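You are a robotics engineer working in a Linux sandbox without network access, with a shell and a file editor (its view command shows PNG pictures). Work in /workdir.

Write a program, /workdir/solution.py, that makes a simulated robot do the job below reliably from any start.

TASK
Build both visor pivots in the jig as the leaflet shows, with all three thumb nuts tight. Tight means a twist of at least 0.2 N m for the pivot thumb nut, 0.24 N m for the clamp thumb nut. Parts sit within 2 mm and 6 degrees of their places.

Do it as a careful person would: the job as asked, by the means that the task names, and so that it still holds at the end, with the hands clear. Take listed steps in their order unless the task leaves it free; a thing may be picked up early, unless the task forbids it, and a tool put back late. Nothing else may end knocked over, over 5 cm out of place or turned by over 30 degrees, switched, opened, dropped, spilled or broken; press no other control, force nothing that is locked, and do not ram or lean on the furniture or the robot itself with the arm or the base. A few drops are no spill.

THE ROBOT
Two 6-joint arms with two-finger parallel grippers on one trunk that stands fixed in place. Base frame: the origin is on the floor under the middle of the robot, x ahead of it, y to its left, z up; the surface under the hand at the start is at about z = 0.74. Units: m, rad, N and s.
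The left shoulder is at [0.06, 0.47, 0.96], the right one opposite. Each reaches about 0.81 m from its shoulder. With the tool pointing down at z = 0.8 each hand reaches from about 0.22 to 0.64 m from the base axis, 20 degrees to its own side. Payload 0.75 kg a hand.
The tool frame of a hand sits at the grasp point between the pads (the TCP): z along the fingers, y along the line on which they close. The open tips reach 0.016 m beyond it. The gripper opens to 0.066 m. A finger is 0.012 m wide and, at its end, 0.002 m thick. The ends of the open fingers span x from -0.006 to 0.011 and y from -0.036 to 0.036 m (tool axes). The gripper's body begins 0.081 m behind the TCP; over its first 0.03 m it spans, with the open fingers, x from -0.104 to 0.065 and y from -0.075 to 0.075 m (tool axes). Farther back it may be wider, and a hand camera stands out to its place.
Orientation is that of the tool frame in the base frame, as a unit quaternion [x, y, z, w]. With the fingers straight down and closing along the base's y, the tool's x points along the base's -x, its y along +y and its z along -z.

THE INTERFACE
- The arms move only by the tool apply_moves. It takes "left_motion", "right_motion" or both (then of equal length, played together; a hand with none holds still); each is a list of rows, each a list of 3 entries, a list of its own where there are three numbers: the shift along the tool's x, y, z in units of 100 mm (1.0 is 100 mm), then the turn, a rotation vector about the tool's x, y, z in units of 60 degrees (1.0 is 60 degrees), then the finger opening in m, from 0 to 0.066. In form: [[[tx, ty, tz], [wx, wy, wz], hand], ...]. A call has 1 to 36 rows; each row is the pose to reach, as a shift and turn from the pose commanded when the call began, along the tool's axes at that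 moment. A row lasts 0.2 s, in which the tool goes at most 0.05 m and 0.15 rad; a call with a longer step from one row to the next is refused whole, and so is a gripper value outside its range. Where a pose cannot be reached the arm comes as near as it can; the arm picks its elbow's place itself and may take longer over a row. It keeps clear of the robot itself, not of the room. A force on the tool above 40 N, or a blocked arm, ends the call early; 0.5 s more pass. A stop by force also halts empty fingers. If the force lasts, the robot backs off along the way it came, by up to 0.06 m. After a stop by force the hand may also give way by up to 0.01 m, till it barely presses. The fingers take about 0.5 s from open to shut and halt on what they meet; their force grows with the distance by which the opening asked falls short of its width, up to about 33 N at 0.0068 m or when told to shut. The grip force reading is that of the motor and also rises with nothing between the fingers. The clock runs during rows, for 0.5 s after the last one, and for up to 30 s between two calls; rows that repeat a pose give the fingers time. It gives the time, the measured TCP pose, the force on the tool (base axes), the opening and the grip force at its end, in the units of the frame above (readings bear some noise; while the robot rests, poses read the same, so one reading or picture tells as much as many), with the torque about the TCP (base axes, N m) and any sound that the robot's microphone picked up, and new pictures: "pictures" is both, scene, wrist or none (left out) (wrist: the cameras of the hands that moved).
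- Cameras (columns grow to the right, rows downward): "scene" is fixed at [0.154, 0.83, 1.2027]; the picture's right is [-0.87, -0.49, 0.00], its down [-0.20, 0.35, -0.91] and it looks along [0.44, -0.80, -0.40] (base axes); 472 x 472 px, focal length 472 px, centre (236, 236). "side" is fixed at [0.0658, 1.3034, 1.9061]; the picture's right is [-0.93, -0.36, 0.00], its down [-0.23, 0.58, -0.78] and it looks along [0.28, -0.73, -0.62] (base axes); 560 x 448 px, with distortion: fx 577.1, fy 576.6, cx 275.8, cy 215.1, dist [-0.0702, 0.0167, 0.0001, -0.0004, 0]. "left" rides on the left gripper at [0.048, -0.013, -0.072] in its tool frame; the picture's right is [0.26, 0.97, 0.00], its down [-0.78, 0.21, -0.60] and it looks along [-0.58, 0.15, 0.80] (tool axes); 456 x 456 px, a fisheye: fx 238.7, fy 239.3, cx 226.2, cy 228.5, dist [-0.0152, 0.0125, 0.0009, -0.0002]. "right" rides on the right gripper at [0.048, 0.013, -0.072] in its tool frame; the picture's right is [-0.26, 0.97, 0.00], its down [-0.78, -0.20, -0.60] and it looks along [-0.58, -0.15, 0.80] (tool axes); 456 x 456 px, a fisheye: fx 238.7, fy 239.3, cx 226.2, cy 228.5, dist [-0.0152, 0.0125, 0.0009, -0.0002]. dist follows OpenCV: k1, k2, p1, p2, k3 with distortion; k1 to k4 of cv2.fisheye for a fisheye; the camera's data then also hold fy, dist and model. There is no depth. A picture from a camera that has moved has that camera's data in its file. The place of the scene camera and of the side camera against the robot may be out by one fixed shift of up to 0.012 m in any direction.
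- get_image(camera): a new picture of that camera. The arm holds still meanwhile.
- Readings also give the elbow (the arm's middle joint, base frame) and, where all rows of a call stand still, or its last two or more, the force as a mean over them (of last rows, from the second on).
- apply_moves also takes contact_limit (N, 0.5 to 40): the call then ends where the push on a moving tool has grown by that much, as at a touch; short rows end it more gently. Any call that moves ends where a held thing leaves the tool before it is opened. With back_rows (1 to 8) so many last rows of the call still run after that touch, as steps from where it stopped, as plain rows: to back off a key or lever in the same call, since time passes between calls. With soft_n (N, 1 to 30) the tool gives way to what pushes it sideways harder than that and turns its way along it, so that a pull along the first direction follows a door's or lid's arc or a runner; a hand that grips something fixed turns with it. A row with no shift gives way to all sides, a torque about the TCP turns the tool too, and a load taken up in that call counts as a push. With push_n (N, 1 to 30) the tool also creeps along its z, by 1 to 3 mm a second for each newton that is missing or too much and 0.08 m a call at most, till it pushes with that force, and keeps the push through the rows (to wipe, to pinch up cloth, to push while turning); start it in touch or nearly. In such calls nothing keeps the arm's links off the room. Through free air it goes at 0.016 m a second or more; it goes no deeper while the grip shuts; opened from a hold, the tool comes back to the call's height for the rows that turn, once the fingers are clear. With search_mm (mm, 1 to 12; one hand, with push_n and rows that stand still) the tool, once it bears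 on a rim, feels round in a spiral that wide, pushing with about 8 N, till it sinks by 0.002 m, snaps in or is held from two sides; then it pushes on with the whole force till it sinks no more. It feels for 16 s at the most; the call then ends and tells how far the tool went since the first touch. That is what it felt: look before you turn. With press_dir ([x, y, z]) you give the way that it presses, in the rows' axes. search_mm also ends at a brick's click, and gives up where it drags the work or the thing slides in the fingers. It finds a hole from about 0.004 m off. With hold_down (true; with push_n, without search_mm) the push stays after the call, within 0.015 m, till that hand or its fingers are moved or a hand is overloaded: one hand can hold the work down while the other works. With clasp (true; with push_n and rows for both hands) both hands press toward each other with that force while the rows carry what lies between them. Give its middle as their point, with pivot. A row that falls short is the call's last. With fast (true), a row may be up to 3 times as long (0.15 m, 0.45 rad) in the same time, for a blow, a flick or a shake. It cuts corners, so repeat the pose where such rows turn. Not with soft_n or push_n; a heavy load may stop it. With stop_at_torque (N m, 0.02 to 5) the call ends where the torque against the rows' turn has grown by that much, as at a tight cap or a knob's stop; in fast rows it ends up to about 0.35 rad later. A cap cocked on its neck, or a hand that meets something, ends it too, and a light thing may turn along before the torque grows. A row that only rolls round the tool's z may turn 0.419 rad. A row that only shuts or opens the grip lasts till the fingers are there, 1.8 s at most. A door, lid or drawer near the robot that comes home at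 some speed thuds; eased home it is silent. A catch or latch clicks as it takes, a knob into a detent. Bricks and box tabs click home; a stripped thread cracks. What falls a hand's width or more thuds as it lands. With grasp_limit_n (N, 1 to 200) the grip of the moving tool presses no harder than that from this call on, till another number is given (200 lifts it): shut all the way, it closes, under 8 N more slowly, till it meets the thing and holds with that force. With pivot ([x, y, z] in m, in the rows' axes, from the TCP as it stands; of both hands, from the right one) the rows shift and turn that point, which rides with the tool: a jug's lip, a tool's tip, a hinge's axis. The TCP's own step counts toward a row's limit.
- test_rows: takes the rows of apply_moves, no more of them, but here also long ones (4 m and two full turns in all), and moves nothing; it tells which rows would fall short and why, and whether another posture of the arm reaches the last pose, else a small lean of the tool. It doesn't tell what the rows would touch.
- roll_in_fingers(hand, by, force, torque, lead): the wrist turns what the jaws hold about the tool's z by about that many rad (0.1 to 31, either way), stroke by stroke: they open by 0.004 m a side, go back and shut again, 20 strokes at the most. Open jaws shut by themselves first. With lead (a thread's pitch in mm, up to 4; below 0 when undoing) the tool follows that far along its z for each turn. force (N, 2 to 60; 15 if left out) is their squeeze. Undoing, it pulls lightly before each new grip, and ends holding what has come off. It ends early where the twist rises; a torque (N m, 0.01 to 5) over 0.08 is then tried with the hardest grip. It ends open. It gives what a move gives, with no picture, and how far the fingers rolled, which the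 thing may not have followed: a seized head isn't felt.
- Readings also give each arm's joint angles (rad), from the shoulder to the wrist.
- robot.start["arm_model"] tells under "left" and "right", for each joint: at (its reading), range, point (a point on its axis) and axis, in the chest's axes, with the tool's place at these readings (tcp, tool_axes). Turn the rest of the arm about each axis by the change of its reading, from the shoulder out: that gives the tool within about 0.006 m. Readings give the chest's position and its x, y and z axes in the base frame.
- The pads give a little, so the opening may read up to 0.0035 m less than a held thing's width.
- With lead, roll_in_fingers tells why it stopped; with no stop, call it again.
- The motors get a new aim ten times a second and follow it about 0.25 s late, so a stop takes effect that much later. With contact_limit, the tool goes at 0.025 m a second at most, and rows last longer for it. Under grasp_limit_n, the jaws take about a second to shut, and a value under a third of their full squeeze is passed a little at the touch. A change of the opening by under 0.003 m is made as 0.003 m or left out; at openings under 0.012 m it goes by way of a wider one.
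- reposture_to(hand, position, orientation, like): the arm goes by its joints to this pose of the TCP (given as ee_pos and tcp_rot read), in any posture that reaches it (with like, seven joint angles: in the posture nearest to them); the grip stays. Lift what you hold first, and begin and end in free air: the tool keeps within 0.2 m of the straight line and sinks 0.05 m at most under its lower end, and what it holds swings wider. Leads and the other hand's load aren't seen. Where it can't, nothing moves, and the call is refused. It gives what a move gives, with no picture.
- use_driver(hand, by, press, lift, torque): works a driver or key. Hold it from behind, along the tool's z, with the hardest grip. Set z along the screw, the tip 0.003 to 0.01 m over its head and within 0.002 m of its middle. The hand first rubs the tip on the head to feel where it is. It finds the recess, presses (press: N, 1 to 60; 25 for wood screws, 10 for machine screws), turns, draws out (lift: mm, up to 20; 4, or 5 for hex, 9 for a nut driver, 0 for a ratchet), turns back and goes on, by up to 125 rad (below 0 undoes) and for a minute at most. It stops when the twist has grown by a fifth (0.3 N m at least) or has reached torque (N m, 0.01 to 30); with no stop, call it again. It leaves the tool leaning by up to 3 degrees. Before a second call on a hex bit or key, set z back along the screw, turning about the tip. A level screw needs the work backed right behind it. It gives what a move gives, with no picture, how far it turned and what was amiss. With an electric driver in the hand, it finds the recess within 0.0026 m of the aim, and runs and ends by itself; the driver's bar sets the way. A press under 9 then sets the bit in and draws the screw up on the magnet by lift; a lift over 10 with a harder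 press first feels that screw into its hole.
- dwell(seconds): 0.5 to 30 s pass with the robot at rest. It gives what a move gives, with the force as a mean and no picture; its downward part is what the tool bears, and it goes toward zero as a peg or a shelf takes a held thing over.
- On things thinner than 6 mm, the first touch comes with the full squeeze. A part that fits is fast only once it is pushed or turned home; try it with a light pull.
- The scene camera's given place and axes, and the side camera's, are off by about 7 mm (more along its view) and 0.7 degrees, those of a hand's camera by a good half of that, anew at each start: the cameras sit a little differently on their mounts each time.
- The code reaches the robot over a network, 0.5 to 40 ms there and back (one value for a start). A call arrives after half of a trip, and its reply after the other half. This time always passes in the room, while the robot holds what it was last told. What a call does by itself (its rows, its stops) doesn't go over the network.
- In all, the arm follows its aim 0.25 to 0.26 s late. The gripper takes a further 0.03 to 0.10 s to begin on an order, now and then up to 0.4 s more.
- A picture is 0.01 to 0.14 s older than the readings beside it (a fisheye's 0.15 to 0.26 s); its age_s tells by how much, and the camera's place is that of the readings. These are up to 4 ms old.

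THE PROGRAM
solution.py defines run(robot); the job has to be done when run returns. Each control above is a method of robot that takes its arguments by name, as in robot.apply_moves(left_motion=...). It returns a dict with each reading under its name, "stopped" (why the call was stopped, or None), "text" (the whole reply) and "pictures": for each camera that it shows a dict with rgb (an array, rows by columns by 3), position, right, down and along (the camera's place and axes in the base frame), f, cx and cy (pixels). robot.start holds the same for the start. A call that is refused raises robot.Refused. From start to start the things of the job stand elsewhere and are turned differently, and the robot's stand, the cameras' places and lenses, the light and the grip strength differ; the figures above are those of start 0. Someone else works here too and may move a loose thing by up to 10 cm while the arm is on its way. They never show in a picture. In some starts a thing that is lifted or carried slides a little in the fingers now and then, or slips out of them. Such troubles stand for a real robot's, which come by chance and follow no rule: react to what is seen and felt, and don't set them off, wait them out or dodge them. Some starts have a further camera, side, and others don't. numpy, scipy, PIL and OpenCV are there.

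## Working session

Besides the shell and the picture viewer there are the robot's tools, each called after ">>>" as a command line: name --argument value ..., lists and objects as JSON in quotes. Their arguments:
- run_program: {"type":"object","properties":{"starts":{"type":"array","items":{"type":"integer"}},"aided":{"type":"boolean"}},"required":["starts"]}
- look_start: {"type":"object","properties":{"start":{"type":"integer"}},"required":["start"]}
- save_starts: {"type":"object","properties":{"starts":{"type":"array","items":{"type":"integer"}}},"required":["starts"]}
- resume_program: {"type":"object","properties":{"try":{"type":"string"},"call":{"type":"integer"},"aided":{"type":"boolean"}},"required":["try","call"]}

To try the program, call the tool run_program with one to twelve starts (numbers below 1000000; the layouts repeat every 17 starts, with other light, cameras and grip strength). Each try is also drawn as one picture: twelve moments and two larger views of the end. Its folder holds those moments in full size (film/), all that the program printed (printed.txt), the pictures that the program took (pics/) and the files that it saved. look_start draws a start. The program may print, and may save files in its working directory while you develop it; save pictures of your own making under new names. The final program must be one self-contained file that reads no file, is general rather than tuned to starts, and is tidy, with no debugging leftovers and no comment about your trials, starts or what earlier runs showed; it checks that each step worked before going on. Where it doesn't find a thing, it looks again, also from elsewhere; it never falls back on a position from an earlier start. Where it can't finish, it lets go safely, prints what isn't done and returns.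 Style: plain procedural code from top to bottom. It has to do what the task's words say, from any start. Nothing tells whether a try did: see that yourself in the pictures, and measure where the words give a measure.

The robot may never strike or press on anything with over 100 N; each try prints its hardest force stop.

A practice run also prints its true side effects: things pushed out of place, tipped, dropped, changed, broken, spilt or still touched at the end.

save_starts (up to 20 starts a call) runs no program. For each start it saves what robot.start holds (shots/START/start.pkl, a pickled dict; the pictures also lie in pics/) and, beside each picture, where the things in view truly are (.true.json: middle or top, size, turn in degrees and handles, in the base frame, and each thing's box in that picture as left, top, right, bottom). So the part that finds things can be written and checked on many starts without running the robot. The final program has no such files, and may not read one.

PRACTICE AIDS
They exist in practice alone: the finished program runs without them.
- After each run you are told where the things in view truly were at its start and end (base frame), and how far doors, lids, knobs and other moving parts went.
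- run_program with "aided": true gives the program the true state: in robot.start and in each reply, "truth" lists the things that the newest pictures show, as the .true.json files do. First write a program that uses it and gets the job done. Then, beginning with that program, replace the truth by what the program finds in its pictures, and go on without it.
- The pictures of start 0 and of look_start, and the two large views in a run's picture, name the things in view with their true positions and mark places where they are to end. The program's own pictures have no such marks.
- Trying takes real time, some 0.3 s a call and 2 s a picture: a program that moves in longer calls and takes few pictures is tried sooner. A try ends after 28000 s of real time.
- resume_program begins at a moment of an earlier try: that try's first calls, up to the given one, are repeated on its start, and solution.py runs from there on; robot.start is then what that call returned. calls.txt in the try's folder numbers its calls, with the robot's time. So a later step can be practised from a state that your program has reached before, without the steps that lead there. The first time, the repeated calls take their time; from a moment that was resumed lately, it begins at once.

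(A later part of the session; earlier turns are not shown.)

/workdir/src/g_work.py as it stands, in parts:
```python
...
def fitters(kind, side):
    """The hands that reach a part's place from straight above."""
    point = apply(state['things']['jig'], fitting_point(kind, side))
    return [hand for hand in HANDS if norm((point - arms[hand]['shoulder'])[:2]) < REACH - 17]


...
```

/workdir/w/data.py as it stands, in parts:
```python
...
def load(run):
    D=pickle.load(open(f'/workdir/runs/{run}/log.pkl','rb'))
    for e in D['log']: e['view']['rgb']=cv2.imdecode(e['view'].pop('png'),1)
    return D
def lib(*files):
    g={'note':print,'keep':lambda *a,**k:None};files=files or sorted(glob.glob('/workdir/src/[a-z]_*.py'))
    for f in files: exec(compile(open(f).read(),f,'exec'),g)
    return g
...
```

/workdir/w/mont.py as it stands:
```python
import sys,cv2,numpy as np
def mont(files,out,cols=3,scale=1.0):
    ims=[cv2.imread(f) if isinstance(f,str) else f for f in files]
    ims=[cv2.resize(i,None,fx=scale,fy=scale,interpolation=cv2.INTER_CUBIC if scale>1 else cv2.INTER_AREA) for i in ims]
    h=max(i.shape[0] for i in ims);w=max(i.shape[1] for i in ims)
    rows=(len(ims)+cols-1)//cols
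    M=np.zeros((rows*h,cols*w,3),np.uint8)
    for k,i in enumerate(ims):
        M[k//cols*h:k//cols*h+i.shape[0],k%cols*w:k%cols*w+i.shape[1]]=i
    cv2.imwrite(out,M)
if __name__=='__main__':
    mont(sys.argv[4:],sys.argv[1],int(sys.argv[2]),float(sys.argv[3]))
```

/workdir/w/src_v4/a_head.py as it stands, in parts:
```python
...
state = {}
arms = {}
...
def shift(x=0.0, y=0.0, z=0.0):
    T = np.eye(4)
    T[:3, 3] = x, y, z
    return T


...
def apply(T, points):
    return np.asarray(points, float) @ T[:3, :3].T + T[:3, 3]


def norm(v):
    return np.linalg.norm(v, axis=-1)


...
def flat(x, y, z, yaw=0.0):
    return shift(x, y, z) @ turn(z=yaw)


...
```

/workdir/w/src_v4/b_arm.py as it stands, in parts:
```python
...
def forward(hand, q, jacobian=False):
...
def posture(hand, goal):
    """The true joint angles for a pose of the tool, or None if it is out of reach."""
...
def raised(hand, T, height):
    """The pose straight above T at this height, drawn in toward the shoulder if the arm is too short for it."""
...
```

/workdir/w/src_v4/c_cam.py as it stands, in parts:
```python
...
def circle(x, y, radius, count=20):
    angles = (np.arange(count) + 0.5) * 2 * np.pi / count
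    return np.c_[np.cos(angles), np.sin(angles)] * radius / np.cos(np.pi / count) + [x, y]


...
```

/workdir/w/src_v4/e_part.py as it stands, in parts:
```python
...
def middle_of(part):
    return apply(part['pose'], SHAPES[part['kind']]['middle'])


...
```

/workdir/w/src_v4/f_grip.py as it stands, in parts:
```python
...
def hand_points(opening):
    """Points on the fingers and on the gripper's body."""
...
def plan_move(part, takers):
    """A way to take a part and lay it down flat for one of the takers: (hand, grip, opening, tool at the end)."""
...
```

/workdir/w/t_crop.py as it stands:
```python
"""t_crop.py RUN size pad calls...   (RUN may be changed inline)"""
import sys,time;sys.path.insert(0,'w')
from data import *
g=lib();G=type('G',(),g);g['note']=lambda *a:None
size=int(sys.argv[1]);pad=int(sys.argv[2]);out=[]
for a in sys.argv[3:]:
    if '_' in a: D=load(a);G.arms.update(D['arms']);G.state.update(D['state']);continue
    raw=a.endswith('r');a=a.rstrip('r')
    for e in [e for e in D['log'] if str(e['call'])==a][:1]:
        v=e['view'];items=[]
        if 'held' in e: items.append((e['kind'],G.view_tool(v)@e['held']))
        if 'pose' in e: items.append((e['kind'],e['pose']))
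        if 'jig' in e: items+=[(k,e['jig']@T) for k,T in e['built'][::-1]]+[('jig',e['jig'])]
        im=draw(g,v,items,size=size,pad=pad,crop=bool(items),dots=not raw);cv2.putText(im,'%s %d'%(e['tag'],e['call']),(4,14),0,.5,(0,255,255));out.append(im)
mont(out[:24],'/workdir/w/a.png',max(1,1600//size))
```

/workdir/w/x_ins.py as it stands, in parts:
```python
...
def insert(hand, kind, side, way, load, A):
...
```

```bash
cd /workdir; cut -c1-200 runs/019_start55/dbg.txt; python - <<'E'
import pickle,collections,re
o=pickle.load(open('/workdir/runs/019_start55/body.pkl','rb'))
print(len(o));print(collections.Counter(re.sub(r'[-0-9.]+','#',t)[:200] for _,_,_,t in o).most_common(12))
E
```

```text
[44 264s]    work [-0.  -2.2  0.7  0.3 -0.1  0.3] 0.84 0.32
[44 264s] JIG [ 424.8  -69.4  739.9 -170.9    0. ]
[46 267s]    arrive [ 0.1 -1.2  0.1 -2.9 -3.1  3. ]
[47 268s] up 0 s 12 moved [-2.2  9.9 -0.4] F [-5.1 -8.2  3.4] lag [ 0.8  0.4  1.6 -3.8  0.4  6.3]
[48 269s] up 0 s 16 moved [-2.1 10.  -0.3] F [ -7.6 -14.2   7.2] lag [-5.2 -0.6  3.3 -7.6 10.3  4.8]
[49 270s] up 0 s 20 moved [-2.1 10.  -0.4] F [-10.  -21.3  12.4] lag [-12.   -5.3  13.5  -8.    7.5  -1. ]
[50 272s] up 0 s 24 moved [-2.  10.1 -0.3] F [-12.7 -28.3  16.7] lag [-18.2  -7.3  17.  -10.4  14.7  -3.5]
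[51 273s] up 0 s 28 moved [-2.  10.4 -0. ] F [-13.1 -31.5  18.1] lag [-23.4 -10.4  22.  -13.6  19.6  -6.1]
[52 274s]   > apply_moves ['stopped in row 2 (right hand): the force on the tool passed its limit at 46 N (the readings are from after the stop); the commanded pose is now the measured one']
[52 274s] up 0 s 32 moved [-2.7 10.1 -0.5] F [ -2.5 -15.6  19.7] lag [-29.8 -12.9  29.6 -12.2  23.7  -4.5]
[59 289s] jig at [ 432.5  -70.   740.  -170.9    0. ]
[59 289s]    work [ 7.1  0.5 -0.8 -0.9  3.5 -7.2] 0.76 0.89
[62 299s]    work [-0.2 -2.6  0.6  1.1 -3.2  5. ] 0.84 0.33
[62 299s] JIG [ 425.4  -69.   739.8 -171.     0. ]
[64 302s]    arrive [ 0.4  0.9  0.7  3.7 -1.9  1.3]
[65 303s] up 8 s 12 moved [-2.1 11.7  0.5] F [ -6.4 -10.2   3.8] lag [ 0.1 -0.6  2.3 -1.6  1.5  1.7]
[66 304s] up 8 s 16 moved [-2.  11.8  0.6] F [ -8.2 -14.8   6.9] lag [-5.8 -2.8  6.5 -5.5  7.6  0.2]
[67 306s] up 8 s 20 moved [-2.  11.8  0.7] F [ -7.2 -17.5   6.8] lag [-11.7  -0.7  11.5  -8.4   8.7   0.2]
[68 307s] up 8 s 24 moved [-2.1 11.9  0.7] F [ -8.  -21.5   5.7] lag [-17.4   2.7  13.8 -10.9  14.1  -1.5]
[69 308s] up 8 s 28 moved [-1.5 18.9  5.1] F [ -5.6 -16.6  -1.6] lag [-14.7   1.5   4.6 -11.5  18.9  -1.7]
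[70 309s] up 8 s 32 moved [-1.6 19.   5.5] F [ -9.6 -26.2   9.3] lag [-19.9  -0.4  15.8 -15.   11.5  -1.6]
[71 310s] up 8 s 36 moved [-1.4 19.1  5.6] F [-12.1 -31.1  12.6] lag [-25.8  -2.6  20.3 -17.3  17.5  -7.3]
[72 311s] up 8 s 40 moved [-2.2 23.   5.7] F [-12.7 -32.2  13.9] lag [-25.2  -2.2  18.9 -17.1  20.8  -5.4]
[73 312s]   > apply_moves ['stopped in row 3 (right hand): the force on the tool passed its limit at 40 N (the readings are from after the stop); the commanded pose is now the measured one']
[73 312s] up 8 s 44 moved [-3.1 26.   5.6] F [ -2.  -10.4   8.5] lag [-25.7  -3.8  22.5 -17.3  20.6   0.6]
[80 327s] jig at [ 432.5  -65.   740.  -174.     0. ]
[80 327s]    work [ 7.2 -1.3 -0.8 -0.6  3.9 -8.5] 0.75 0.87
[83 337s]    work [-0.5 -2.5  0.9  1.1 -4.7  2.5] 0.84 0.33
[83 337s] JIG [ 425.4  -62.   740.1 -174.4    0.1]
[85 340s]    arrive [-1.5 -2.2 -2.  -7.3  7.8 -2.4]
[86 341s] up 16 s 12 moved [-3.7  8.9 -2.3] F [-5.9 -9.9  3.4] lag [ 1.   0.4  0.6 -1.6  5.   3.5]
[87 342s] up 16 s 16 moved [-3.5  8.9 -2.3] F [ -9.2 -17.9   9.8] lag [-5.4 -1.8  5.  -2.1 11.7  0. ]
[88 343s] up 16 s 20 moved [-2.9  9.5 -0.3] F [ -3.5 -11.7  -6.9] lag [ -9.2   1.1   8.9 -10.4  11.1   4.5]
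[89 344s] up 16 s 24 moved [-2.8 11.9  2.3] F [ -3.2 -13.1  -7.2] lag [-12.8   3.1  11.2  -8.3   9.7  -1.4]
[90 346s] up 16 s 28 moved [-2.9 15.3  5.6] F [ -2.7 -12.5  -7.6] lag [-13.8   4.4  11.5  -8.8  10.1  -5.5]
[91 347s] up 16 s 32 moved [-2.3 17.4  8.8] F [ -3.2 -14.6  -4.9] lag [-17.4   6.3  11.3 -10.5  13.7  -6.3]
[92 348s] up 16 s 36 moved [ 0.6 19.5  8.6] F [ -5.6 -24.    4.6] lag [-23.1   6.7  11.2 -18.1  11.2   6.7]
[93 349s] up 16 s 40 moved [ 1.  21.5  8.6] F [ -6.3 -24.8   4.7] lag [-27.8   5.2  14.  -15.5  13.   -9.1]
[94 350s] up 16 s 44 moved [ 0.7 25.7  8.2] F [ -6.  -23.1   5. ] lag [-26.9   4.6  16.5 -16.6   8.2  -2.6]
[95 351s] up 16 s 48 moved [ 0.3 30.3  8.1] F [ -5.8 -23.3   4.9] lag [-26.1   5.5  15.4 -15.6   7.6  -4.1]
[101 365s] jig at [432.5 -55.  740.  179.6   0. ]
[101 365s]    work [ 8.4 -1.8 -1.  -0.5  0.5 18.8] 0.67 0.82
[101 365s] JIG [ 424.2  -53.2  739.  -179.3    0. ]
520
[('every row is in reach', 329), ("right hand would fall short: row # (row #: the arm would meet the robot's body; short by # m and # rad; no clear posture reaches the last pose from here; it does with the tool turned by [#, #, #] rad ", 65), ("left hand would fall short: row # (row #: the arm would meet the robot's body; short by # m and # rad; no clear posture reaches the last pose from here; it does with the tool turned by [#, #, #] rad a", 37), ('left hand would fall short: row # (row #: joint # at its end (# is at the shoulder); short by # m and # rad; another posture of the arm reaches the last pose)', 23), ('right hand would fall short: row # (row #: joint # at its end (# is at the shoulder); short by # m and # rad; another posture of the arm reaches the last pose)', 20), ("right hand would fall short: row # (row #: the arm would meet the robot's body; short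 by # m and # rad; no clear posture reaches the last pose from here)", 17), ("left hand would fall short: row # (row #: the arm would meet the robot's body; short by # m and # rad; no clear posture reaches the last pose from here)", 10), ('left hand would fall short: row # (row #: joint # at its end (# is at the shoulder); short by # m and # rad; no clear posture reaches the last pose from here; it does with the tool turned by [#, #, #]', 5), ("right hand would fall short: row # (row #: the arm would meet the robot's body; short by # m and # rad; another posture of the arm reaches the last pose)", 5), ('right hand would fall short: row # (row #: joint # at its end (# is at the shoulder); short by # m and # rad; no clear posture reaches the last pose from here; it does with the tool turned by [#, #, #', 4), ("left hand would fall short: row # (row #: the arm would meet the robot's body; short by # m and # rad; another posture of the arm reaches the last pose)", 3), ('left hand would fall short: row #, # (row #: joint # at its end (# is at the shoulder); short by # m and # rad; no clear posture reaches the last pose from here)', 1)]
```

```bash
cd /workdir; export OMP_NUM_THREADS=1 OPENBLAS_NUM_THREADS=1; cat > w/t_x.py <<'E'
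import sys,re;sys.path.insert(0,'w')
from data import *
g=lib();G=type('G',(),g);g['note']=lambda *a:None
D=load('018_start55');G.arms.update(D['arms']);G.state.update(D['state'])
np.set_printoptions(precision=2)
T=G.flat(336,-143,763,np.radians(99))@G.DOWN
q=G.posture('right',T);J=G.forward('right',q,True)[1][:3];print(q)
rows=[]
for l in open('runs/019_start55/dbg.txt'):
    m=re.search(r'up (\d+) s (\d+) moved \[(.*?)\] F \[(.*?)\] lag \[(.*?)\]',l)
    if m:
        F=np.array(m[4].split(),float);lag=np.array(m[5].split(),float);print(m[1],m[2],J.T@F/1000,lag)
o=pickle.load(open('runs/019_start55/body.pkl','rb'))
P=[]
for hand,T,q,t in o:
    if 'joint' in t: print(hand,q,t[:120]) if len(P)<120 else 0;continue
    P.append((hand,T,q,'body' in t,t))
body=np.array([(x,y,z) for x in (-104,65) for y in (-75,75) for z in (-81,-111)])
R=[]
for hand,T,q,b,t in P:
    p=G.apply(T,body);w=G.apply(T,[0,0,-199.7]);k=p[:,0].argmin()
    R.append((b,p[k,0],abs(p[k,1]),p[k,2],w[0],abs(w[1]),w[2],q[2],q[4]))
R=np.array(R)
im=np.full((700,1400,3),255,np.uint8)
for r in R:
    c=(0,0,255) if r[0] else (0,160,0)
    cv2.circle(im,(int(r[2]),int(690-r[1]*2.5)),3,c,-1);cv2.circle(im,(700+int(r[5]),int(690-r[4]*1.5)),3,c,-1)
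for x in range(0,280,50): cv2.putText(im,str(x),(0,int(690-x*2.5)),0,.4,(0,0,0))
for x in range(0,460,50): cv2.putText(im,str(x),(700,int(690-x*1.5)),0,.4,(0,0,0))
cv2.imwrite('w/a.png',im)
print(R[R[:,0]==1][np.argsort(-R[R[:,0]==1][:,1])][:25])
E
python w/t_x.py
```

```text
[ 0.87  0.59  1.77 -0.    0.78 -0.86]
0 12 [-0.59  0.43  3.23 -0.2   1.91 -0.  ] [ 0.8  0.4  1.6 -3.8  0.4  6.3]
0 16 [-1.43  0.02  4.99 -0.47  3.15 -0.  ] [-5.2 -0.6  3.3 -7.6 10.3  4.8]
0 20 [-2.61 -0.83  6.77 -0.86  4.54 -0.  ] [-12.   -5.3  13.5  -8.    7.5  -1. ]
0 24 [-3.66 -1.27  8.79 -1.2   5.96 -0.  ] [-18.2  -7.3  17.  -10.4  14.7  -3.5]
0 28 [-4.41 -1.33  9.61 -1.45  6.5  -0.  ] [-23.4 -10.4  22.  -13.6  19.6  -6.1]
0 32 [-3.49 -5.76  1.43 -1.15  2.71  0.  ] [-29.8 -12.9  29.6 -12.2  23.7  -4.5]
8 12 [-0.72  0.72  4.12 -0.24  2.38 -0.  ] [ 0.1 -0.6  2.3 -1.6  1.5  1.7]
8 16 [-1.4   0.32  5.4  -0.46  3.32 -0.  ] [-5.8 -2.8  6.5 -5.5  7.6  0.2]
8 20 [-2.47  0.64  6.01 -0.81  3.6  -0.  ] [-11.7  -0.7  11.5  -8.4   8.7   0.2]
8 24 [-3.32  1.82  7.71 -1.09  4.32 -0.  ] [-17.4   2.7  13.8 -10.9  14.1  -1.5]
8 28 [-2.75  3.9   7.07 -0.9   3.26 -0.  ] [-14.7   1.5   4.6 -11.5  18.9  -1.7]
8 32 [-4.09  1.19  8.86 -1.34  5.24 -0.  ] [-19.9  -0.4  15.8 -15.   11.5  -1.6]
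8 36 [-4.62  0.83 10.38 -1.52  6.31 -0.  ] [-25.8  -2.6  20.3 -17.3  17.5  -7.3]
8 40 [-4.73  0.52 10.61 -1.55  6.56 -0.  ] [-25.2  -2.2  18.9 -17.1  20.8  -5.4]
8 44 [-2.22 -1.82  2.02 -0.73  1.85  0.  ] [-25.7  -3.8  22.5 -17.3  20.6   0.6]
16 12 [-0.8   0.79  3.98 -0.26  2.27 -0.  ] [ 1.   0.4  0.6 -1.6  5.   3.5]
16 16 [-1.93 -0.33  6.03 -0.63  3.92 -0.  ] [-5.4 -1.8  5.  -2.1 11.7  0. ]
16 20 [-2.08  5.16  6.08 -0.68  2.24 -0.  ] [ -9.2   1.1   8.9 -10.4  11.1   4.5]
16 24 [-2.57  5.46  6.51 -0.84  2.41  0.  ] [-12.8   3.1  11.2  -8.3   9.7  -1.4]
16 28 [-2.57  5.48  6.27 -0.84  2.26  0.  ] [-13.8   4.4  11.5  -8.8  10.1  -5.5]
16 32 [-2.98  4.7   6.49 -0.98  2.64  0.  ] [-17.4   6.3  11.3 -10.5  13.7  -6.3]
16 36 [-4.79  2.36  8.1  -1.57  4.39  0.  ] [-23.1   6.7  11.2 -18.1  11.2   6.7]
16 40 [-4.78  2.53  8.51 -1.57  4.6   0.  ] [-27.8   5.2  14.  -15.5  13.   -9.1]
16 44 [-4.41  2.1   7.83 -1.45  4.3   0.  ] [-26.9   4.6  16.5 -16.6   8.2  -2.6]
16 48 [-4.53  2.15  7.86 -1.49  4.31  0.  ] [-26.1   5.5  15.4 -15.6   7.6  -4.1]
left [ 1.26  1.06  0.75  0.05  1.57 -2.45] left hand would fall short: row 3 (row 3: joint 6 at its end (1 is at the shoulder); short by 0.031 m and 0.75 rad; no c
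left [-0.08  0.38  2.27 -0.7   1.   -2.71] left hand would fall short: row 3 (row 3: joint 6 at its end (1 is at the shoulder); short by 0.009 m and 0.698 rad; ano
left [ 1.15  0.66  1.85 -0.64  1.34 -1.67] left hand would fall short: row 3 (row 3: joint 6 at its end (1 is at the shoulder); short by 0.03 m and 1.85 rad; no cl
left [ 1.09  1.    1.2  -0.48  1.72 -2.8 ] left hand would fall short: row 3 (row 3: joint 6 at its end (1 is at the shoulder); short by 0.012 m and 0.506 rad; ano
left [ 1.13  0.92  1.14  0.09  1.01 -2.82] left hand would fall short: row 3 (row 3: joint 6 at its end (1 is at the shoulder); short by 0.015 m and 0.367 rad; ano
left [ 0.86  0.42  2.13  0.03  0.69 -2.75] left hand would fall short: row 3 (row 3: joint 6 at its end (1 is at the shoulder); short by 0.009 m and 0.454 rad; ano
left [-0.59  0.16  2.48  0.18  0.84  2.66] left hand would fall short: row 3 (row 3: joint 6 at its end (1 is at the shoulder); short by 0.009 m and 0.663 rad; ano
left [ 0.95  0.67  1.66 -0.24  1.35 -2.19] left hand would fall short: row 3 (row 3: joint 6 at its end (1 is at the shoulder); short by 0.022 m and 1.169 rad; ano
left [-0.44  0.25  2.52  0.96  0.63  2.59] left hand would fall short: row 3 (row 3: joint 6 at its end (1 is at the shoulder); short by 0.008 m and 0.646 rad; ano
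left [ 1.56  0.73  1.77 -1.04  1.07 -2.57] left hand would fall short: row 2, 3 (row 2: joint 6 at its end (1 is at the shoulder); short by 0.045 m and 1.484 rad; 
left [ 0.96  0.84  1.36 -0.23  1.62 -2.54] left hand would fall short: row 3 (row 3: joint 6 at its end (1 is at the shoulder); short by 0.016 m and 0.785 rad; ano
left [ 1.11  0.79  1.26 -0.05  1.13 -2.29] left hand would fall short: row 3 (row 3: joint 6 at its end (1 is at the shoulder); short by 0.03 m and 0.873 rad; anot
left [ 0.88  0.69  1.71  0.07  1.23 -2.45] left hand would fall short: row 3 (row 3: joint 6 at its end (1 is at the shoulder); short by 0.019 m and 0.89 rad; anot
left [ 1.4   0.42  2.3  -1.13  0.84 -1.37] left hand would fall short: row 3 (row 3: joint 6 at its end (1 is at the shoulder); short by 0.035 m and 1.484 rad; no 
left [ 0.65  0.56  2.   -0.4   1.1  -2.44] left hand would fall short: row 3 (row 3: joint 6 at its end (1 is at the shoulder); short by 0.011 m and 0.942 rad; ano
[[  1.   168.52 318.39 885.07 285.96 395.1  950.35   2.53   0.68]
 [  1.   167.78 203.49 857.68 250.21 166.67 955.49   2.07   0.45]
 [  1.   167.62 215.47 872.23 301.95 165.23 930.27   1.94   1.05]
 [  1.   167.41 286.01 916.21 255.91 135.8  927.94   1.94   1.34]
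 [  1.   163.8  658.34 882.02 278.62 591.16 961.03   2.49   0.67]
 [  1.   160.7  274.3  884.32 296.63 227.12 941.22   2.15   1.08]
 [  1.   156.83 341.1  905.05 309.16 426.69 905.63   2.46   0.91]
 [  1.   155.37 138.78 892.7  298.17 225.94 943.11   2.14   0.85]
 [  1.   155.03 410.28 900.96 212.76 505.35 974.08   2.81   0.39]
 [  1.   154.83  70.39 864.39 227.66  31.68 957.05   1.21   1.24]
 [  1.   151.73 502.78 877.86 262.79 372.5  912.84   2.56   0.82]
 [  1.   149.44  24.18 793.87 157.79  26.61 916.62   1.35   0.95]
 [  1.   149.31 105.38 864.05 281.5   85.22 941.9    1.69   0.97]
 [  1.   148.53 219.85 864.76 279.24 201.06 945.4    2.12   0.76]
 [  1.   147.03 531.3  868.9  260.6  479.1  962.1    2.66   0.26]
 [  1.   146.47 234.94 890.38 275.57 213.91 973.04   2.17   0.97]
 [  1.   146.39 497.6  882.66 280.47 560.54 927.39   2.52   1.02]
 [  1.   143.75 224.08 859.55 227.83 174.28 979.51   2.14   0.59]
 [  1.   143.55   0.47 831.61 176.    91.63 922.06   0.84   1.62]
 [  1.   142.41 281.59 891.08 245.29 376.84 956.52   2.64   0.57]
 [  1.   141.73 348.93 860.71 243.64 379.26 973.12   2.65   0.45]
 [  1.   141.24 469.6  881.9  255.84 568.42 919.45   2.58   0.9 ]
 [  1.   138.77 378.25 883.51 247.47 470.92 984.16   2.7    0.54]
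 [  1.   138.57 639.1  854.32 248.58 594.66 953.63   2.57   0.47]
 [  1.   137.78  67.13 758.92 169.77  82.6  910.73   1.87   0.79]]
```

View /workdir/w/a.png

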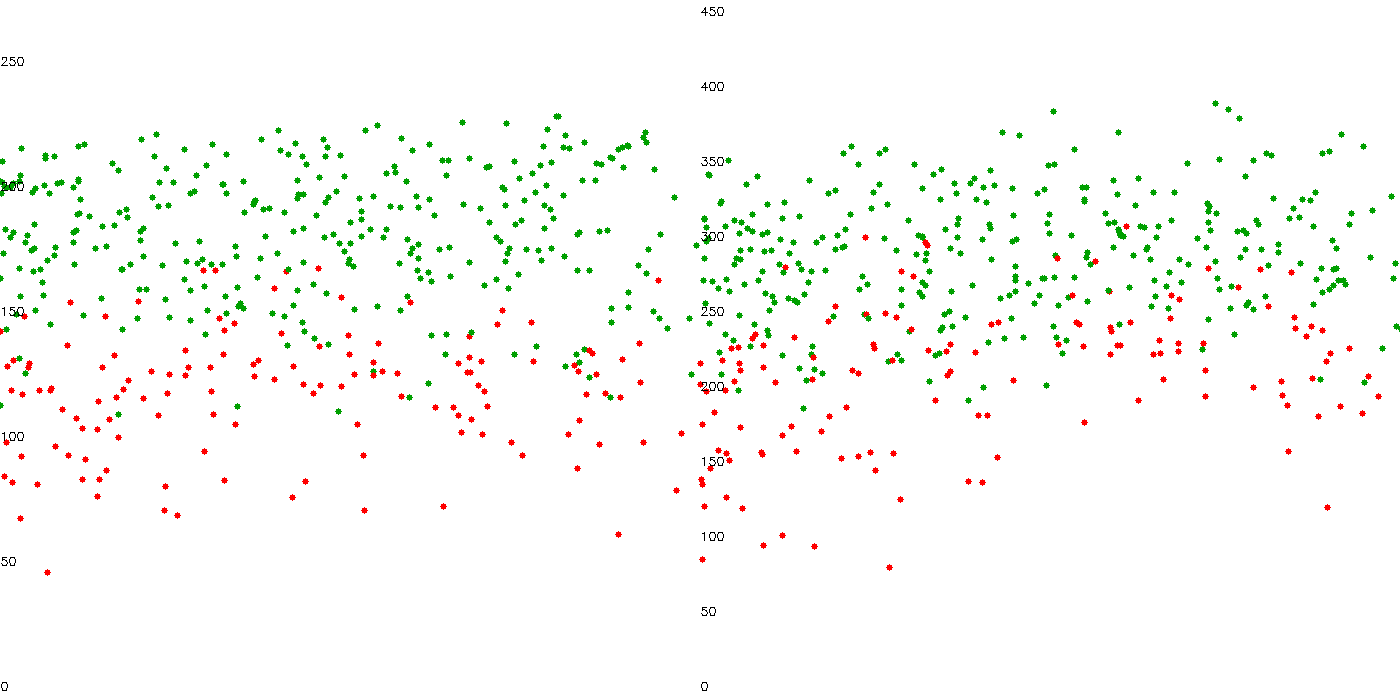

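```bash
cd /workdir; export OMP_NUM_THREADS=1 OPENBLAS_NUM_THREADS=1; cat > w/t_x.py <<'E'
import sys,re,pickle,numpy as np
from scipy.optimize import differential_evolution as de
np.set_printoptions(suppress=True,precision=1,linewidth=200)
o=[r for r in pickle.load(open('runs/019_start55/body.pkl','rb')) if 'joint' not in r[3]]
T=np.array([r[1] for r in o]);b=np.array(['body' in r[3] for r in o])
def gap(p):
    P=np.array([[p[0],0,p[1],1],[p[3],0,p[4],1]]);X=(T@P.T)[:,0]
    return np.min(X-[p[2],p[5]],1)
def f(p):
    g=gap(p);return (np.logaddexp(0,g[b]/3)*4).sum()+np.logaddexp(0,-g[~b]/3).sum()
r=de(f,[(-140,0),(-200,-50),(80,220),(-20,100),(-220,0),(80,220)],seed=1,tol=1e-4);print(r.x,r.fun);g=gap(r.x)
print(np.sort(g[b])[::-1][:12],np.sort(g[~b])[:30])
for k in np.flatnonzero(b)[np.argsort(-g[b])][:6]: print(T[k,:3,3],T[k,:3,0]*10,T[k,:3,2]*10,o[k][2],o[k][3][60:140])
E
python w/t_x.py
```

```text
[ -46.2 -163.7  220.    18.3  -15.7  220. ] 345.19783282435645
[29.5 26.4 11.5  9.4  8.3  7.2  6.7  6.3  4.2  4.1  3.9  3.2] [-39.3 -32.  -27.4 -26.2 -23.  -17.8 -14.1 -13.5 -13.1 -12.7 -11.1 -11.  -11.  -10.5 -10.4  -9.7  -8.1  -7.3  -6.7  -5.5  -5.5  -5.2  -4.   -3.5  -2.3  -2.   -1.7  -0.7   0.1   0.7]
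[252.2 130.5 759.1] [-1.4  9.7 -1.8] [ 0.1 -1.8 -9.8] [ 1.   0.5  2.1  0.2  0.5 -0.6]  the robot's body; short by 0.004 m and 0.017 rad; no clear posture reaches the 
[244.2 275.6 785.9] [ 0.7 -7.1 -7. ] [-0.6  7.  -7.1] [ 1.   0.6  1.9 -0.3  1.3  2.9]  the robot's body; short by 0.005 m and 0.052 rad; no clear posture reaches the 
[271.6 422.2 784.4] [ 5.9  5.8 -5.6] [ 0.8 -7.3 -6.8] [-0.5  0.4  2.6  1.1  0.9  2.6]  the robot's body; short by 0.005 m and 0.89 rad; another posture of the arm rea
[ 223.7 -457.9  786.3] [ 2.1 -9.7 -0.9] [-1.2  0.7 -9.9] [-0.   0.   2.7  0.1  0.5 -1.9] t the robot's body; short by 0.013 m and 0.157 rad; no clear posture reaches the
[ 229.1 -309.8  780.7] [ 2.8 -9.6  0.7] [-0.7 -0.9 -9.9] [ 0.8  0.2  2.5 -0.   0.6 -1.1] t the robot's body; short by 0.011 m and 0.105 rad; no clear posture reaches the
[ 209.7 -326.4  800.5] [ 6.2  7.7 -1.3] [-3.9  1.5 -9.1] [0.5 0.2 2.5 0.4 0.8 2.4] t the robot's body; short by 0.007 m and 0.105 rad; no clear posture reaches the
```

```bash
cd /workdir; export OMP_NUM_THREADS=1 OPENBLAS_NUM_THREADS=1; cat > w/t_x.py <<'E'
import sys,re,pickle,numpy as np
from scipy.optimize import differential_evolution as de
np.set_printoptions(suppress=True,precision=1,linewidth=200)
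o=[r for r in pickle.load(open('runs/019_start55/body.pkl','rb')) if 'joint' not in r[3] and 'another posture' not in r[3]]
T=np.array([r[1] for r in o]);b=np.array(['body' in r[3] for r in o])
def gap(p):
    P=np.array([[p[0],0,p[1],1],[p[2],0,p[3],1],[0,p[4],p[5],1],[0,-p[4],p[5],1],[0,0,0,1]]);X=(T@P.T)
    return np.min(np.maximum(X[:,0]-p[6],(X[:,2]-p[7])*p[8]+(X[:,0]-p[6])*(1-p[8])),1)
def f(p):
    g=gap(p);return (np.logaddexp(0,g[b]/3)*2).sum()+np.logaddexp(0,-g[~b]/3).sum()
for seed in (1,2):
  r=de(f,[(-140,0),(-200,-50),(0,120),(-220,0),(0,130),(-200,0),(100,220),(780,1000),(0,1)],seed=seed,tol=1e-3);print(r.x,r.fun);g=gap(r.x)
  print(np.sort(g[b])[::-1][:12],np.sort(g[~b])[:30])
for k in np.flatnonzero(b)[np.argsort(-g[b])][:4]: print(T[k,:3,3],T[k,:3,0]*10,T[k,:3,2]*10,o[k][2],o[k][3][60:140])
E
python w/t_x.py
```

```text
[ -58.6 -107.8   15.5  -87.1   43.4  -75.6  210.5  864.7    0.6] 73.0210594298077
[10.   1.6  1.4  0.6 -0.2 -0.2 -0.7 -0.9 -0.9 -1.8 -1.8 -2. ] [-23.8 -14.8  -9.9  -7.5  -7.3  -5.5  -3.9  -3.7  -3.   -2.1  -1.7  -1.   -0.9  -0.8  -0.4  -0.4  -0.3   0.1   0.9   1.3   1.5   1.7   2.    2.3   2.4   2.5   2.8   3.5   3.5   3.6]
[ -61.3 -144.9   15.3 -135.3   41.6  -60.5  208.   913.7    1. ] 72.35787297442015
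[ 9.1  6.8  2.4 -0.5 -1.7 -1.7 -1.9 -2.2 -2.4 -2.6 -2.7 -2.7] [-21.8 -17.2 -13.1 -11.4 -10.8  -7.6  -3.   -2.7  -2.6  -2.5  -1.3  -0.9  -0.8  -0.6   0.5   0.6   1.4   1.5   1.6   1.7   2.4   2.7   3.    3.2   4.1   4.1   4.5   4.8   4.9   4.9]
[247.9 495.2 771.8] [ 8.7 -4.8 -1.2] [-0.8  1.2 -9.9] [-0.   0.1  2.7 -0.3  0.5  2.9]  the robot's body; short by 0.005 m and 0.087 rad; no clear posture reaches the 
[ 257.1 -481.7  758.9] [4.3 7.2 5.4] [ 0.8  5.7 -8.2] [-0.6  0.4  2.6  0.9  0.7  0.6] t the robot's body; short by 0.004 m and 0.052 rad; no clear posture reaches the
[252.2 130.5 759.1] [-1.4  9.7 -1.8] [ 0.1 -1.8 -9.8] [ 1.   0.5  2.1  0.2  0.5 -0.6]  the robot's body; short by 0.004 m and 0.017 rad; no clear posture reaches the 
[217.2 295.9 771.4] [-4.3  7.5  5. ] [-4.   3.4 -8.5] [ 0.8  0.5  2.1  0.1  1.1 -0.2]  the robot's body; short by 0.003 m and 0.017 rad; no clear posture reaches the 
```

```bash
cd /workdir; export OMP_NUM_THREADS=1 OPENBLAS_NUM_THREADS=1; cat > w/t_x.py <<'E'
import sys,re;sys.path.insert(0,'w')
from data import *
g=lib();G=type('G',(),g);g['note']=lambda *a:None
D=load('018_start44');a,s=pickle.loads(D['snaps'][250]);G.arms.update(a);G.state.update(s)
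np.set_printoptions(precision=2)
e=[e for e in D['log'] if e['call']==252][0]
part=min([p for p in s['loose'] if p['kind']=='pawl'],key=lambda p:G.norm(G.middle_of(p)-e['point']));part.update(pose=e['pose'],flat=False)
hand,Gr,op,end=G.plan_move(part,G.fitters('pawl',1));print(end)
q0=G.posture(hand,part['pose']@Gr@G.shift(z=-34))
for T in (part['pose']@Gr,G.raised(hand,part['pose']@Gr,865),G.raised(hand,end@G.shift(z=-30),865),end@G.shift(z=-30),end):
    q=G.posture(hand,T);print(T[:3,3],q, None if q is None else G.apply(T,G.hand_points(40))[:,2].min())
import glob
Q=[]
for r in sorted(glob.glob('runs/018_*')):
    D=pickle.load(open(r+'/log.pkl','rb'))
    Q+=[m[-1] for m in D['moves']]
Q=np.array(Q);print(len(Q),np.percentile(Q,[0,0.1,1,10,50,90,99,99.9,100],axis=0))
E
python w/t_x.py; grep -n "^\[74[0-9]\|^\[73[5-9]" runs/018_start54/dbg.txt | cut -c1-220
```

```text
[[  0.     1.     0.   343.3 ]
 [  0.7   -0.     0.72 289.7 ]
 [  0.72  -0.    -0.7  760.37]
 [  0.     0.     0.     1.  ]]
[334.77 319.81 760.77] [ 0.5   0.36  2.24  0.    0.54 -1.3 ] 744.7583893431091
[334.77 319.81 865.  ] [ 0.5   0.08  2.18  0.    0.9  -1.3 ] 848.9913192996763
[343.3  268.18 865.  ] [ 0.88  0.55  1.67 -0.47  1.59 -0.53] 846.82821000357
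[343.3  268.18 781.27] [ 0.88  0.73  1.67 -0.48  1.43 -0.45] 763.101201280415
[343.3  289.7  760.37] [ 0.85  0.75  1.74 -0.51  1.34 -0.42] 742.2
4485 [[-0.5  -0.28  0.6  -1.24  0.21 -2.77]
 [-0.38 -0.27  0.67 -1.13  0.22 -2.75]
 [-0.35 -0.24  0.71 -0.67  0.43 -2.67]
 [ 0.12 -0.01  0.82 -0.22  0.77 -1.43]
 [ 0.69  0.69  1.38 -0.01  1.09  0.18]
 [ 1.03  0.99  2.26  0.09  1.34  1.56]
 [ 1.19  1.08  2.37  0.54  1.54  2.62]
 [ 1.24  1.14  2.54  1.03  1.61  2.76]
 [ 1.25  1.17  2.59  1.12  1.7   2.78]]
572:[737 1428s] examine nut [438.7 224.2 747.8   0.6  34. ] [747.4  34. ] False 0.64
573:[737 1428s] lay aside left nut grip [  -2.    -3.5   19.3 -120.     0. ] to [ 439.   254.6  768.3 -120.     0. ]
574:[740 1435s] take left nut [ 2.  -0.4  0.3 -0.   0.  -0. ] 0.65
575:[741 1437s]    arrive [ -5.9   0.7 -12.1  14.8  28.1 -12.5]
576:[742 1438s]    again  [ -6.4   0.  -11.2  11.7  29.5 -10.3]
577:[743 1439s]    again  [ -6.4  -0.1 -11.1  10.7  29.  -10.7]
578:[744 1440s]    again  [ -6.3  -0.5 -11.1   5.8  26.8 -15.1]
579:[746 1442s]   > apply_moves ['stopped in row 1 (left hand): the force on the tool passed its limit at 59 N (the readings are from after the stop); the commanded pose is now the measured one']
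```

```bash
cd /workdir; python w/dbg.py 018_start42 195 290 'found|next|again|arrive|risen|poise|sunk|twist' | cut -c1-200; echo ----; python w/dbg.py 018_start57 835 900 'found|next|again|risen|poise|sunk|twist' | cut -c1-200
```

```text
195 rolled [3 -1.2 -3.4] 30.6
200 placed clamp [-0.7 0.2 9.2 -13.9 -10.3 0] 0.57 {w[0.4 -2.1 -0.3 | 2 -0 18] .45}
200 stroke 9.2 [6.3 0 -1.6] False
200 TRUE clamp 0 [0 0 6 0 0 -60] 0
203 rolled [4.3 0.8 -5] 30.6
208 placed clamp [-0.3 0 8.9 -4.6 -4.3 0] 0.36 {w[0.2 1 -0.2 | -3 2 -1] .4}
208 stroke 8.4 [2.6 -0.7 0.1] False
208 TRUE clamp 0 [0 0 5 0 0 0] 0
211 rolled [2.7 0 -1] 30.9
216 placed clamp [-0.2 -0.2 11.8 15.2 -6.7 -0] 0.35 {w[0.3 0.3 0 | -0 3 -0] .4}
216 stroke 7.6 [4.1 -0.4 -1.7] False
216 TRUE clamp 0 [0 0 4 0 0 53] 0
219 rolled [4 -0.5 -2] 31.2
224 placed clamp [-0.5 0.1 6.1 2.2 -7.5 0] 0.37 {w[-0.4 0.1 -0.5 | 0 -6 -2] .41}
224 474s MISHAP the clamp is not on its stud
250 jig at [402.5 -27.5 740 94.7 0]
250 528s ===== ('clamp', 0) {w[5.5 0.9 -0.6 | -0 -1 -14] .62}
251 placed clamp [-0.4 0 3.4 0.2 -12.5 0] 0.7 {w[-1.2 0.4 -0.1 | -1 3 2] .57}
255 placed clamp [-0.4 0 5 -3.8 -7.9 0] 0.52 {w[0.9 -0.7 0.4 | 1 -6 18] .42}
255 stroke 5.0 [4.1 -1.1 -1.1] False
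255 TRUE clamp 0 [0 0 3 0 0 107] 0
258 rolled [3 -0.1 -3.6] 30.6
264 placed clamp [0 0 2.4 0.8 0.8 0] 0.51 {w[-0.6 0.7 0.7 | -1 6 -16] .53}
264 stroke 2.4 [2.8 0 1] False
264 TRUE clamp 0 [0 0 2 0 0 153] 0
267 rolled [2.8 -0.4 -1.2] 30.6
272 placed clamp [-0.1 -0.1 0.7 1.7 -3.9 -0] 0.49 {w .56}
272 stroke 0.7 [2.7 -0.2 3.4] False
272 TRUE clamp 0 [0 0 1 0 0 -149] 0
275 rolled [2.9 -0.5 1.1] 30.9
280 placed clamp [-0.2 0.2 2.9 -8.2 -4.3 0] 0.33 {w[1.1 -1.6 -0.2 | -0 3 17] .38}
280 stroke 0 [6.1 -0.6 -0.6] False
280 TRUE clamp 0 [0 0 0 0 0 -94] 0
283 > apply_moves ['stopped in row 4 (right hand): the torque grew by the amount asked; the commanded pose is now 
283 rolled [0.4 -2 -2.4] 30.6
289 placed clamp [-0.3 -0.1 1.9 0.3 -9.9 0] 0.51 {w[-0.7 0.4 0 | -0 -5 0] .4}
289 stroke 1.9 [4.1 0.5 -2.8] True
289 TRUE clamp 0 [0 0 0 0 0 -141] 0
----
835 1617s examine nut [411.2 82 743.7 -0.3 17.4] [717.2 17.4] False 0.42
837 1627s examine nut [394.4 69.8 782.1 -5 93.6] [782.1 93.6] False 0.5
837 1627s lay aside left nut grip [-8.6 8.6 15.4 -45 67.5] to [312.9 25 764.3 0 45.8]
840 take left nut [14.5 -1 1.1 0 0 -0] 0.43
841 arrive [2 6.5 -2.7 12.4 4.5 12.4]
850 1652s examine nut [406.1 82.2 781.6 119.9 13] [781.6 13] False 0.62 {i[0 0.1 -0.3 | 0 -11 -0] .33}
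850 1652s MISHAP there is no way to take the nut
873 jig at [407.5 27.5 740 84.3 0]
873 1726s ===== ('nut', 1) {w[1.2 2.5 1.2 | -0 -3 23] .68}
874 placed nut [0 0 7.3 -1.9 -2 0] 0.24 {w .65}
877 1746s examine nut [519.6 -297 749.7 -30.2 8.1] [744.9 8.1] False 0.6
877 1746s lay aside right nut grip [4 0 19.3 0 0] to [525 -295 768.3 0 0]
880 take right nut [-1.3 -0.8 0.1 0 0 0] 0.54
881 arrive [-4.9 -0.4 -6.6 -6.8 15.5 5.1]
891 1775s examine nut [521.1 -294.8 748 -0.2 0] [743.3 6] True 0.65 {i[-0.7 0.4 -0.1 | -2 5 0] .47}
894 take right nut [-1.1 -0.4 0 0 0 0] 0.53
895 arrive [-0.2 0.5 1 -0.2 5.1 1.7]
900 hover [0.4 0.1 20.3 52.6 -22.4 2347.8] {i .55} {i[0.2 0.6 0.3 | 2 -46 0] .55} {w .6}
```

```bash
cd /workdir; export OMP_NUM_THREADS=1 OPENBLAS_NUM_THREADS=1; grep "^\[8[4-9][0-9]" runs/018_start57/dbg.txt | grep -v "found\|next" | cut -c1-200; python w/t_crop.py 400 60 018_start42 200 208 216 224 280 018_start57 837 840 850 | tail -3
```

```text
[840 1635s] take left nut [14.5 -1.   1.1  0.   0.  -0. ] 0.43
[841 1637s]    arrive [ 2.   6.5 -2.7 12.4  4.5 12.4]
[842 1638s]    again  [ 1.8  6.  -2.2 13.4  5.5 10.4]
[843 1639s]    again  [ 1.9  5.8 -2.3 13.1  5.4 10.2]
[844 1640s]    again  [ 2.1  5.4 -2.1 10.1  6.7 12.8]
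[845 1641s]    in hand nut [  0.    0.1  -0.3   0.3 -10.7  -0. ] 0.33 0.6 gap 21.1
[850 1652s] examine nut [406.1  82.2 781.6 119.9  13. ] [781.6  13. ] False 0.62
[850 1652s] MISHAP there is no way to take the nut
[873 1726s] jig at [407.5  27.5 740.   84.3   0. ]
[873 1726s]    work [ 1.2  2.5  1.2 -0.2 -2.8 23.4] 0.68 0.87
[873 1726s] ===== ('nut', 1)
[874 1735s]    work [-0.  -0.3 -0.8  0.6  1.1  0.3] 0.65 0.71
[874 1735s]    placed nut [ 0.   0.   7.3 -1.9 -2.   0. ] 0.24
[877 1746s] examine nut [ 519.6 -297.   749.7  -30.2    8.1] [744.9   8.1] False 0.6
[877 1746s] lay aside right nut grip [ 4.   0.  19.3  0.   0. ] to [ 525.  -295.   768.3    0.     0. ]
[880 1752s] take right nut [-1.3 -0.8  0.1 -0.   0.   0. ] 0.54
[881 1753s]    arrive [-4.9 -0.4 -6.6 -6.8 15.5  5.1]
[882 1754s]    again  [-0.6  0.6  0.1 -1.9  3.4  0.5]
[883 1755s]    in hand nut [-0.7  0.4 -0.1 -1.5  5.4  0. ] 0.47 0.76 gap 25.4
[891 1775s] examine nut [ 521.1 -294.8  748.    -0.2    0. ] [743.3   6. ] True 0.65
[894 1781s] take right nut [-1.1 -0.4 -0.  -0.  -0.   0. ] 0.53
[895 1783s]    arrive [-0.2  0.5  1.  -0.2  5.1  1.7]
[896 1784s]    in hand nut [ 0.1 -0.3  0.   0.5 -3.6 -0. ] 0.55 0.69 gap 24.2
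```

View /workdir/w/a.png

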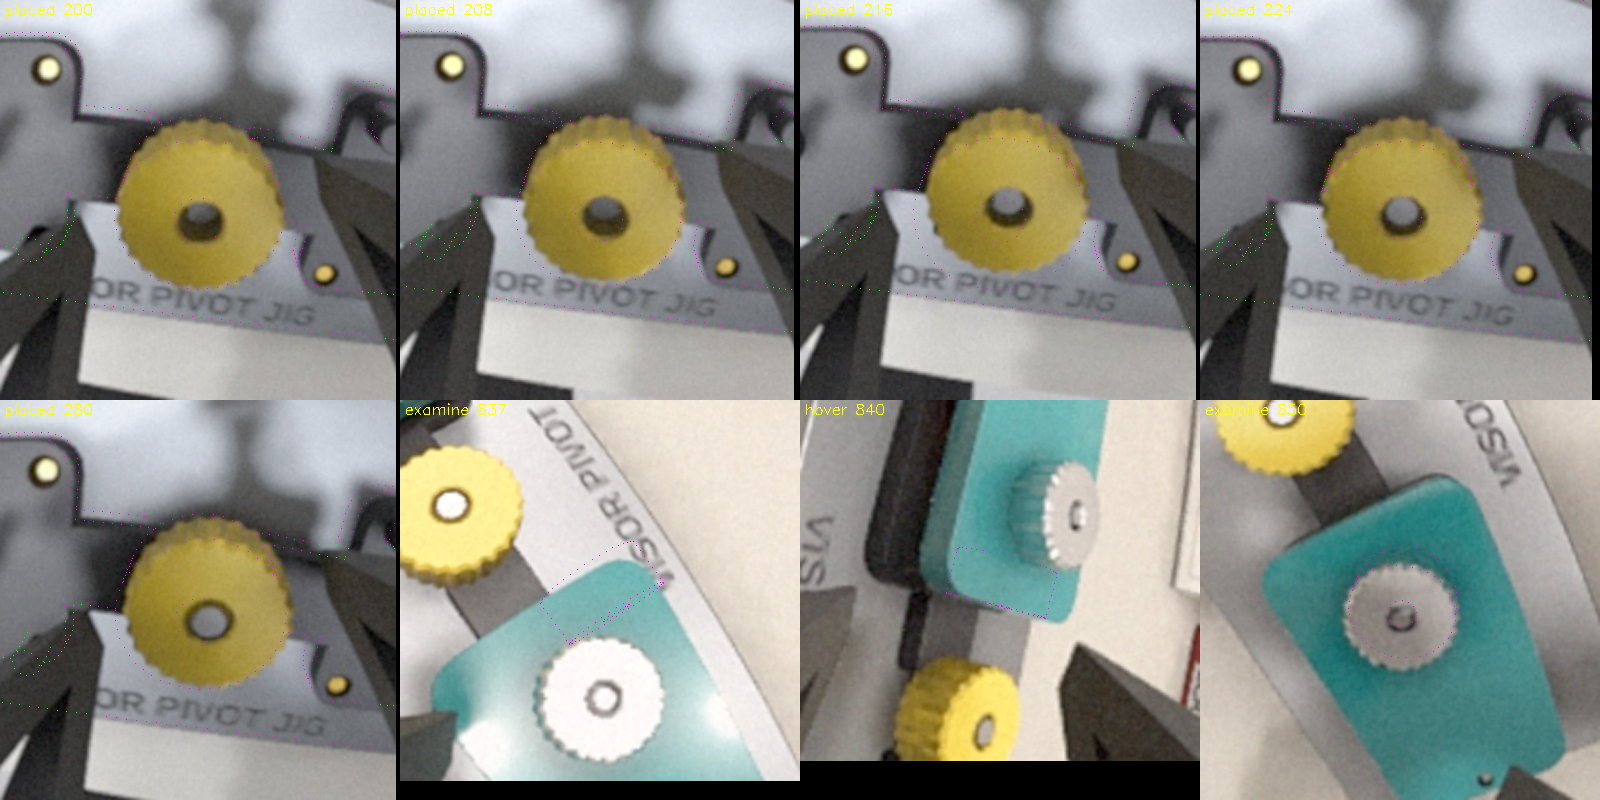

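```bash
cd /workdir; python w/dbg.py 018_start57 780 837 'again|risen|poise|sunk|twist|rolled|TRUE|stroke' | cut -c1-200
```

```text
789 placed nut [-0.6 -0.2 3.3 6.2 -13.3 -0] 0.75 {w[0.4 1.2 0 | 1 0 -16] .71}
789 1522s MISHAP the nut does not sit in its place
810 jig at [410 25 740 84.1 0]
810 next catch 0.32 {w[1.3 2.5 1.1 | -4 -3 17] .66}
810 next pawl 0.03
810 next clamp 0.14
810 next cover 0.37
810 next buffer 0.0
810 next plate 0.17
810 next wheel 0.71
810 found nut [521.2 -298.8 752] 1.48
810 found nut [371.2 67.5 772] 0.37
810 next nut 0.37
810 1566s ===== ('nut', 0)
812 placed nut [-0.3 0.2 0.4 -4.7 -8.9 0] 0.63 {w .63}
816 placed nut [0.3 0.2 -0.6 -9.4 13.8 -0] 0.64 {w .55}
819 > apply_moves ['stopped in row 2 (left hand): the torque grew by the amount asked; the commanded pose is now t
825 placed nut [0.2 0 -0.4 -1.7 10.9 -0] 0.57 {w .59}
832 placed nut [0.1 0.1 0 -4.6 3.2 -0] 0.69 {w .68}
832 1608s ===== ('nut', 1)
835 1617s examine nut [411.2 82 743.7 -0.3 17.4] [717.2 17.4] False 0.42
837 1627s examine nut [394.4 69.8 782.1 -5 93.6] [782.1 93.6] False 0.5
837 1627s lay aside left nut grip [-8.6 8.6 15.4 -45 67.5] to [312.9 25 764.3 0 45.8]
```

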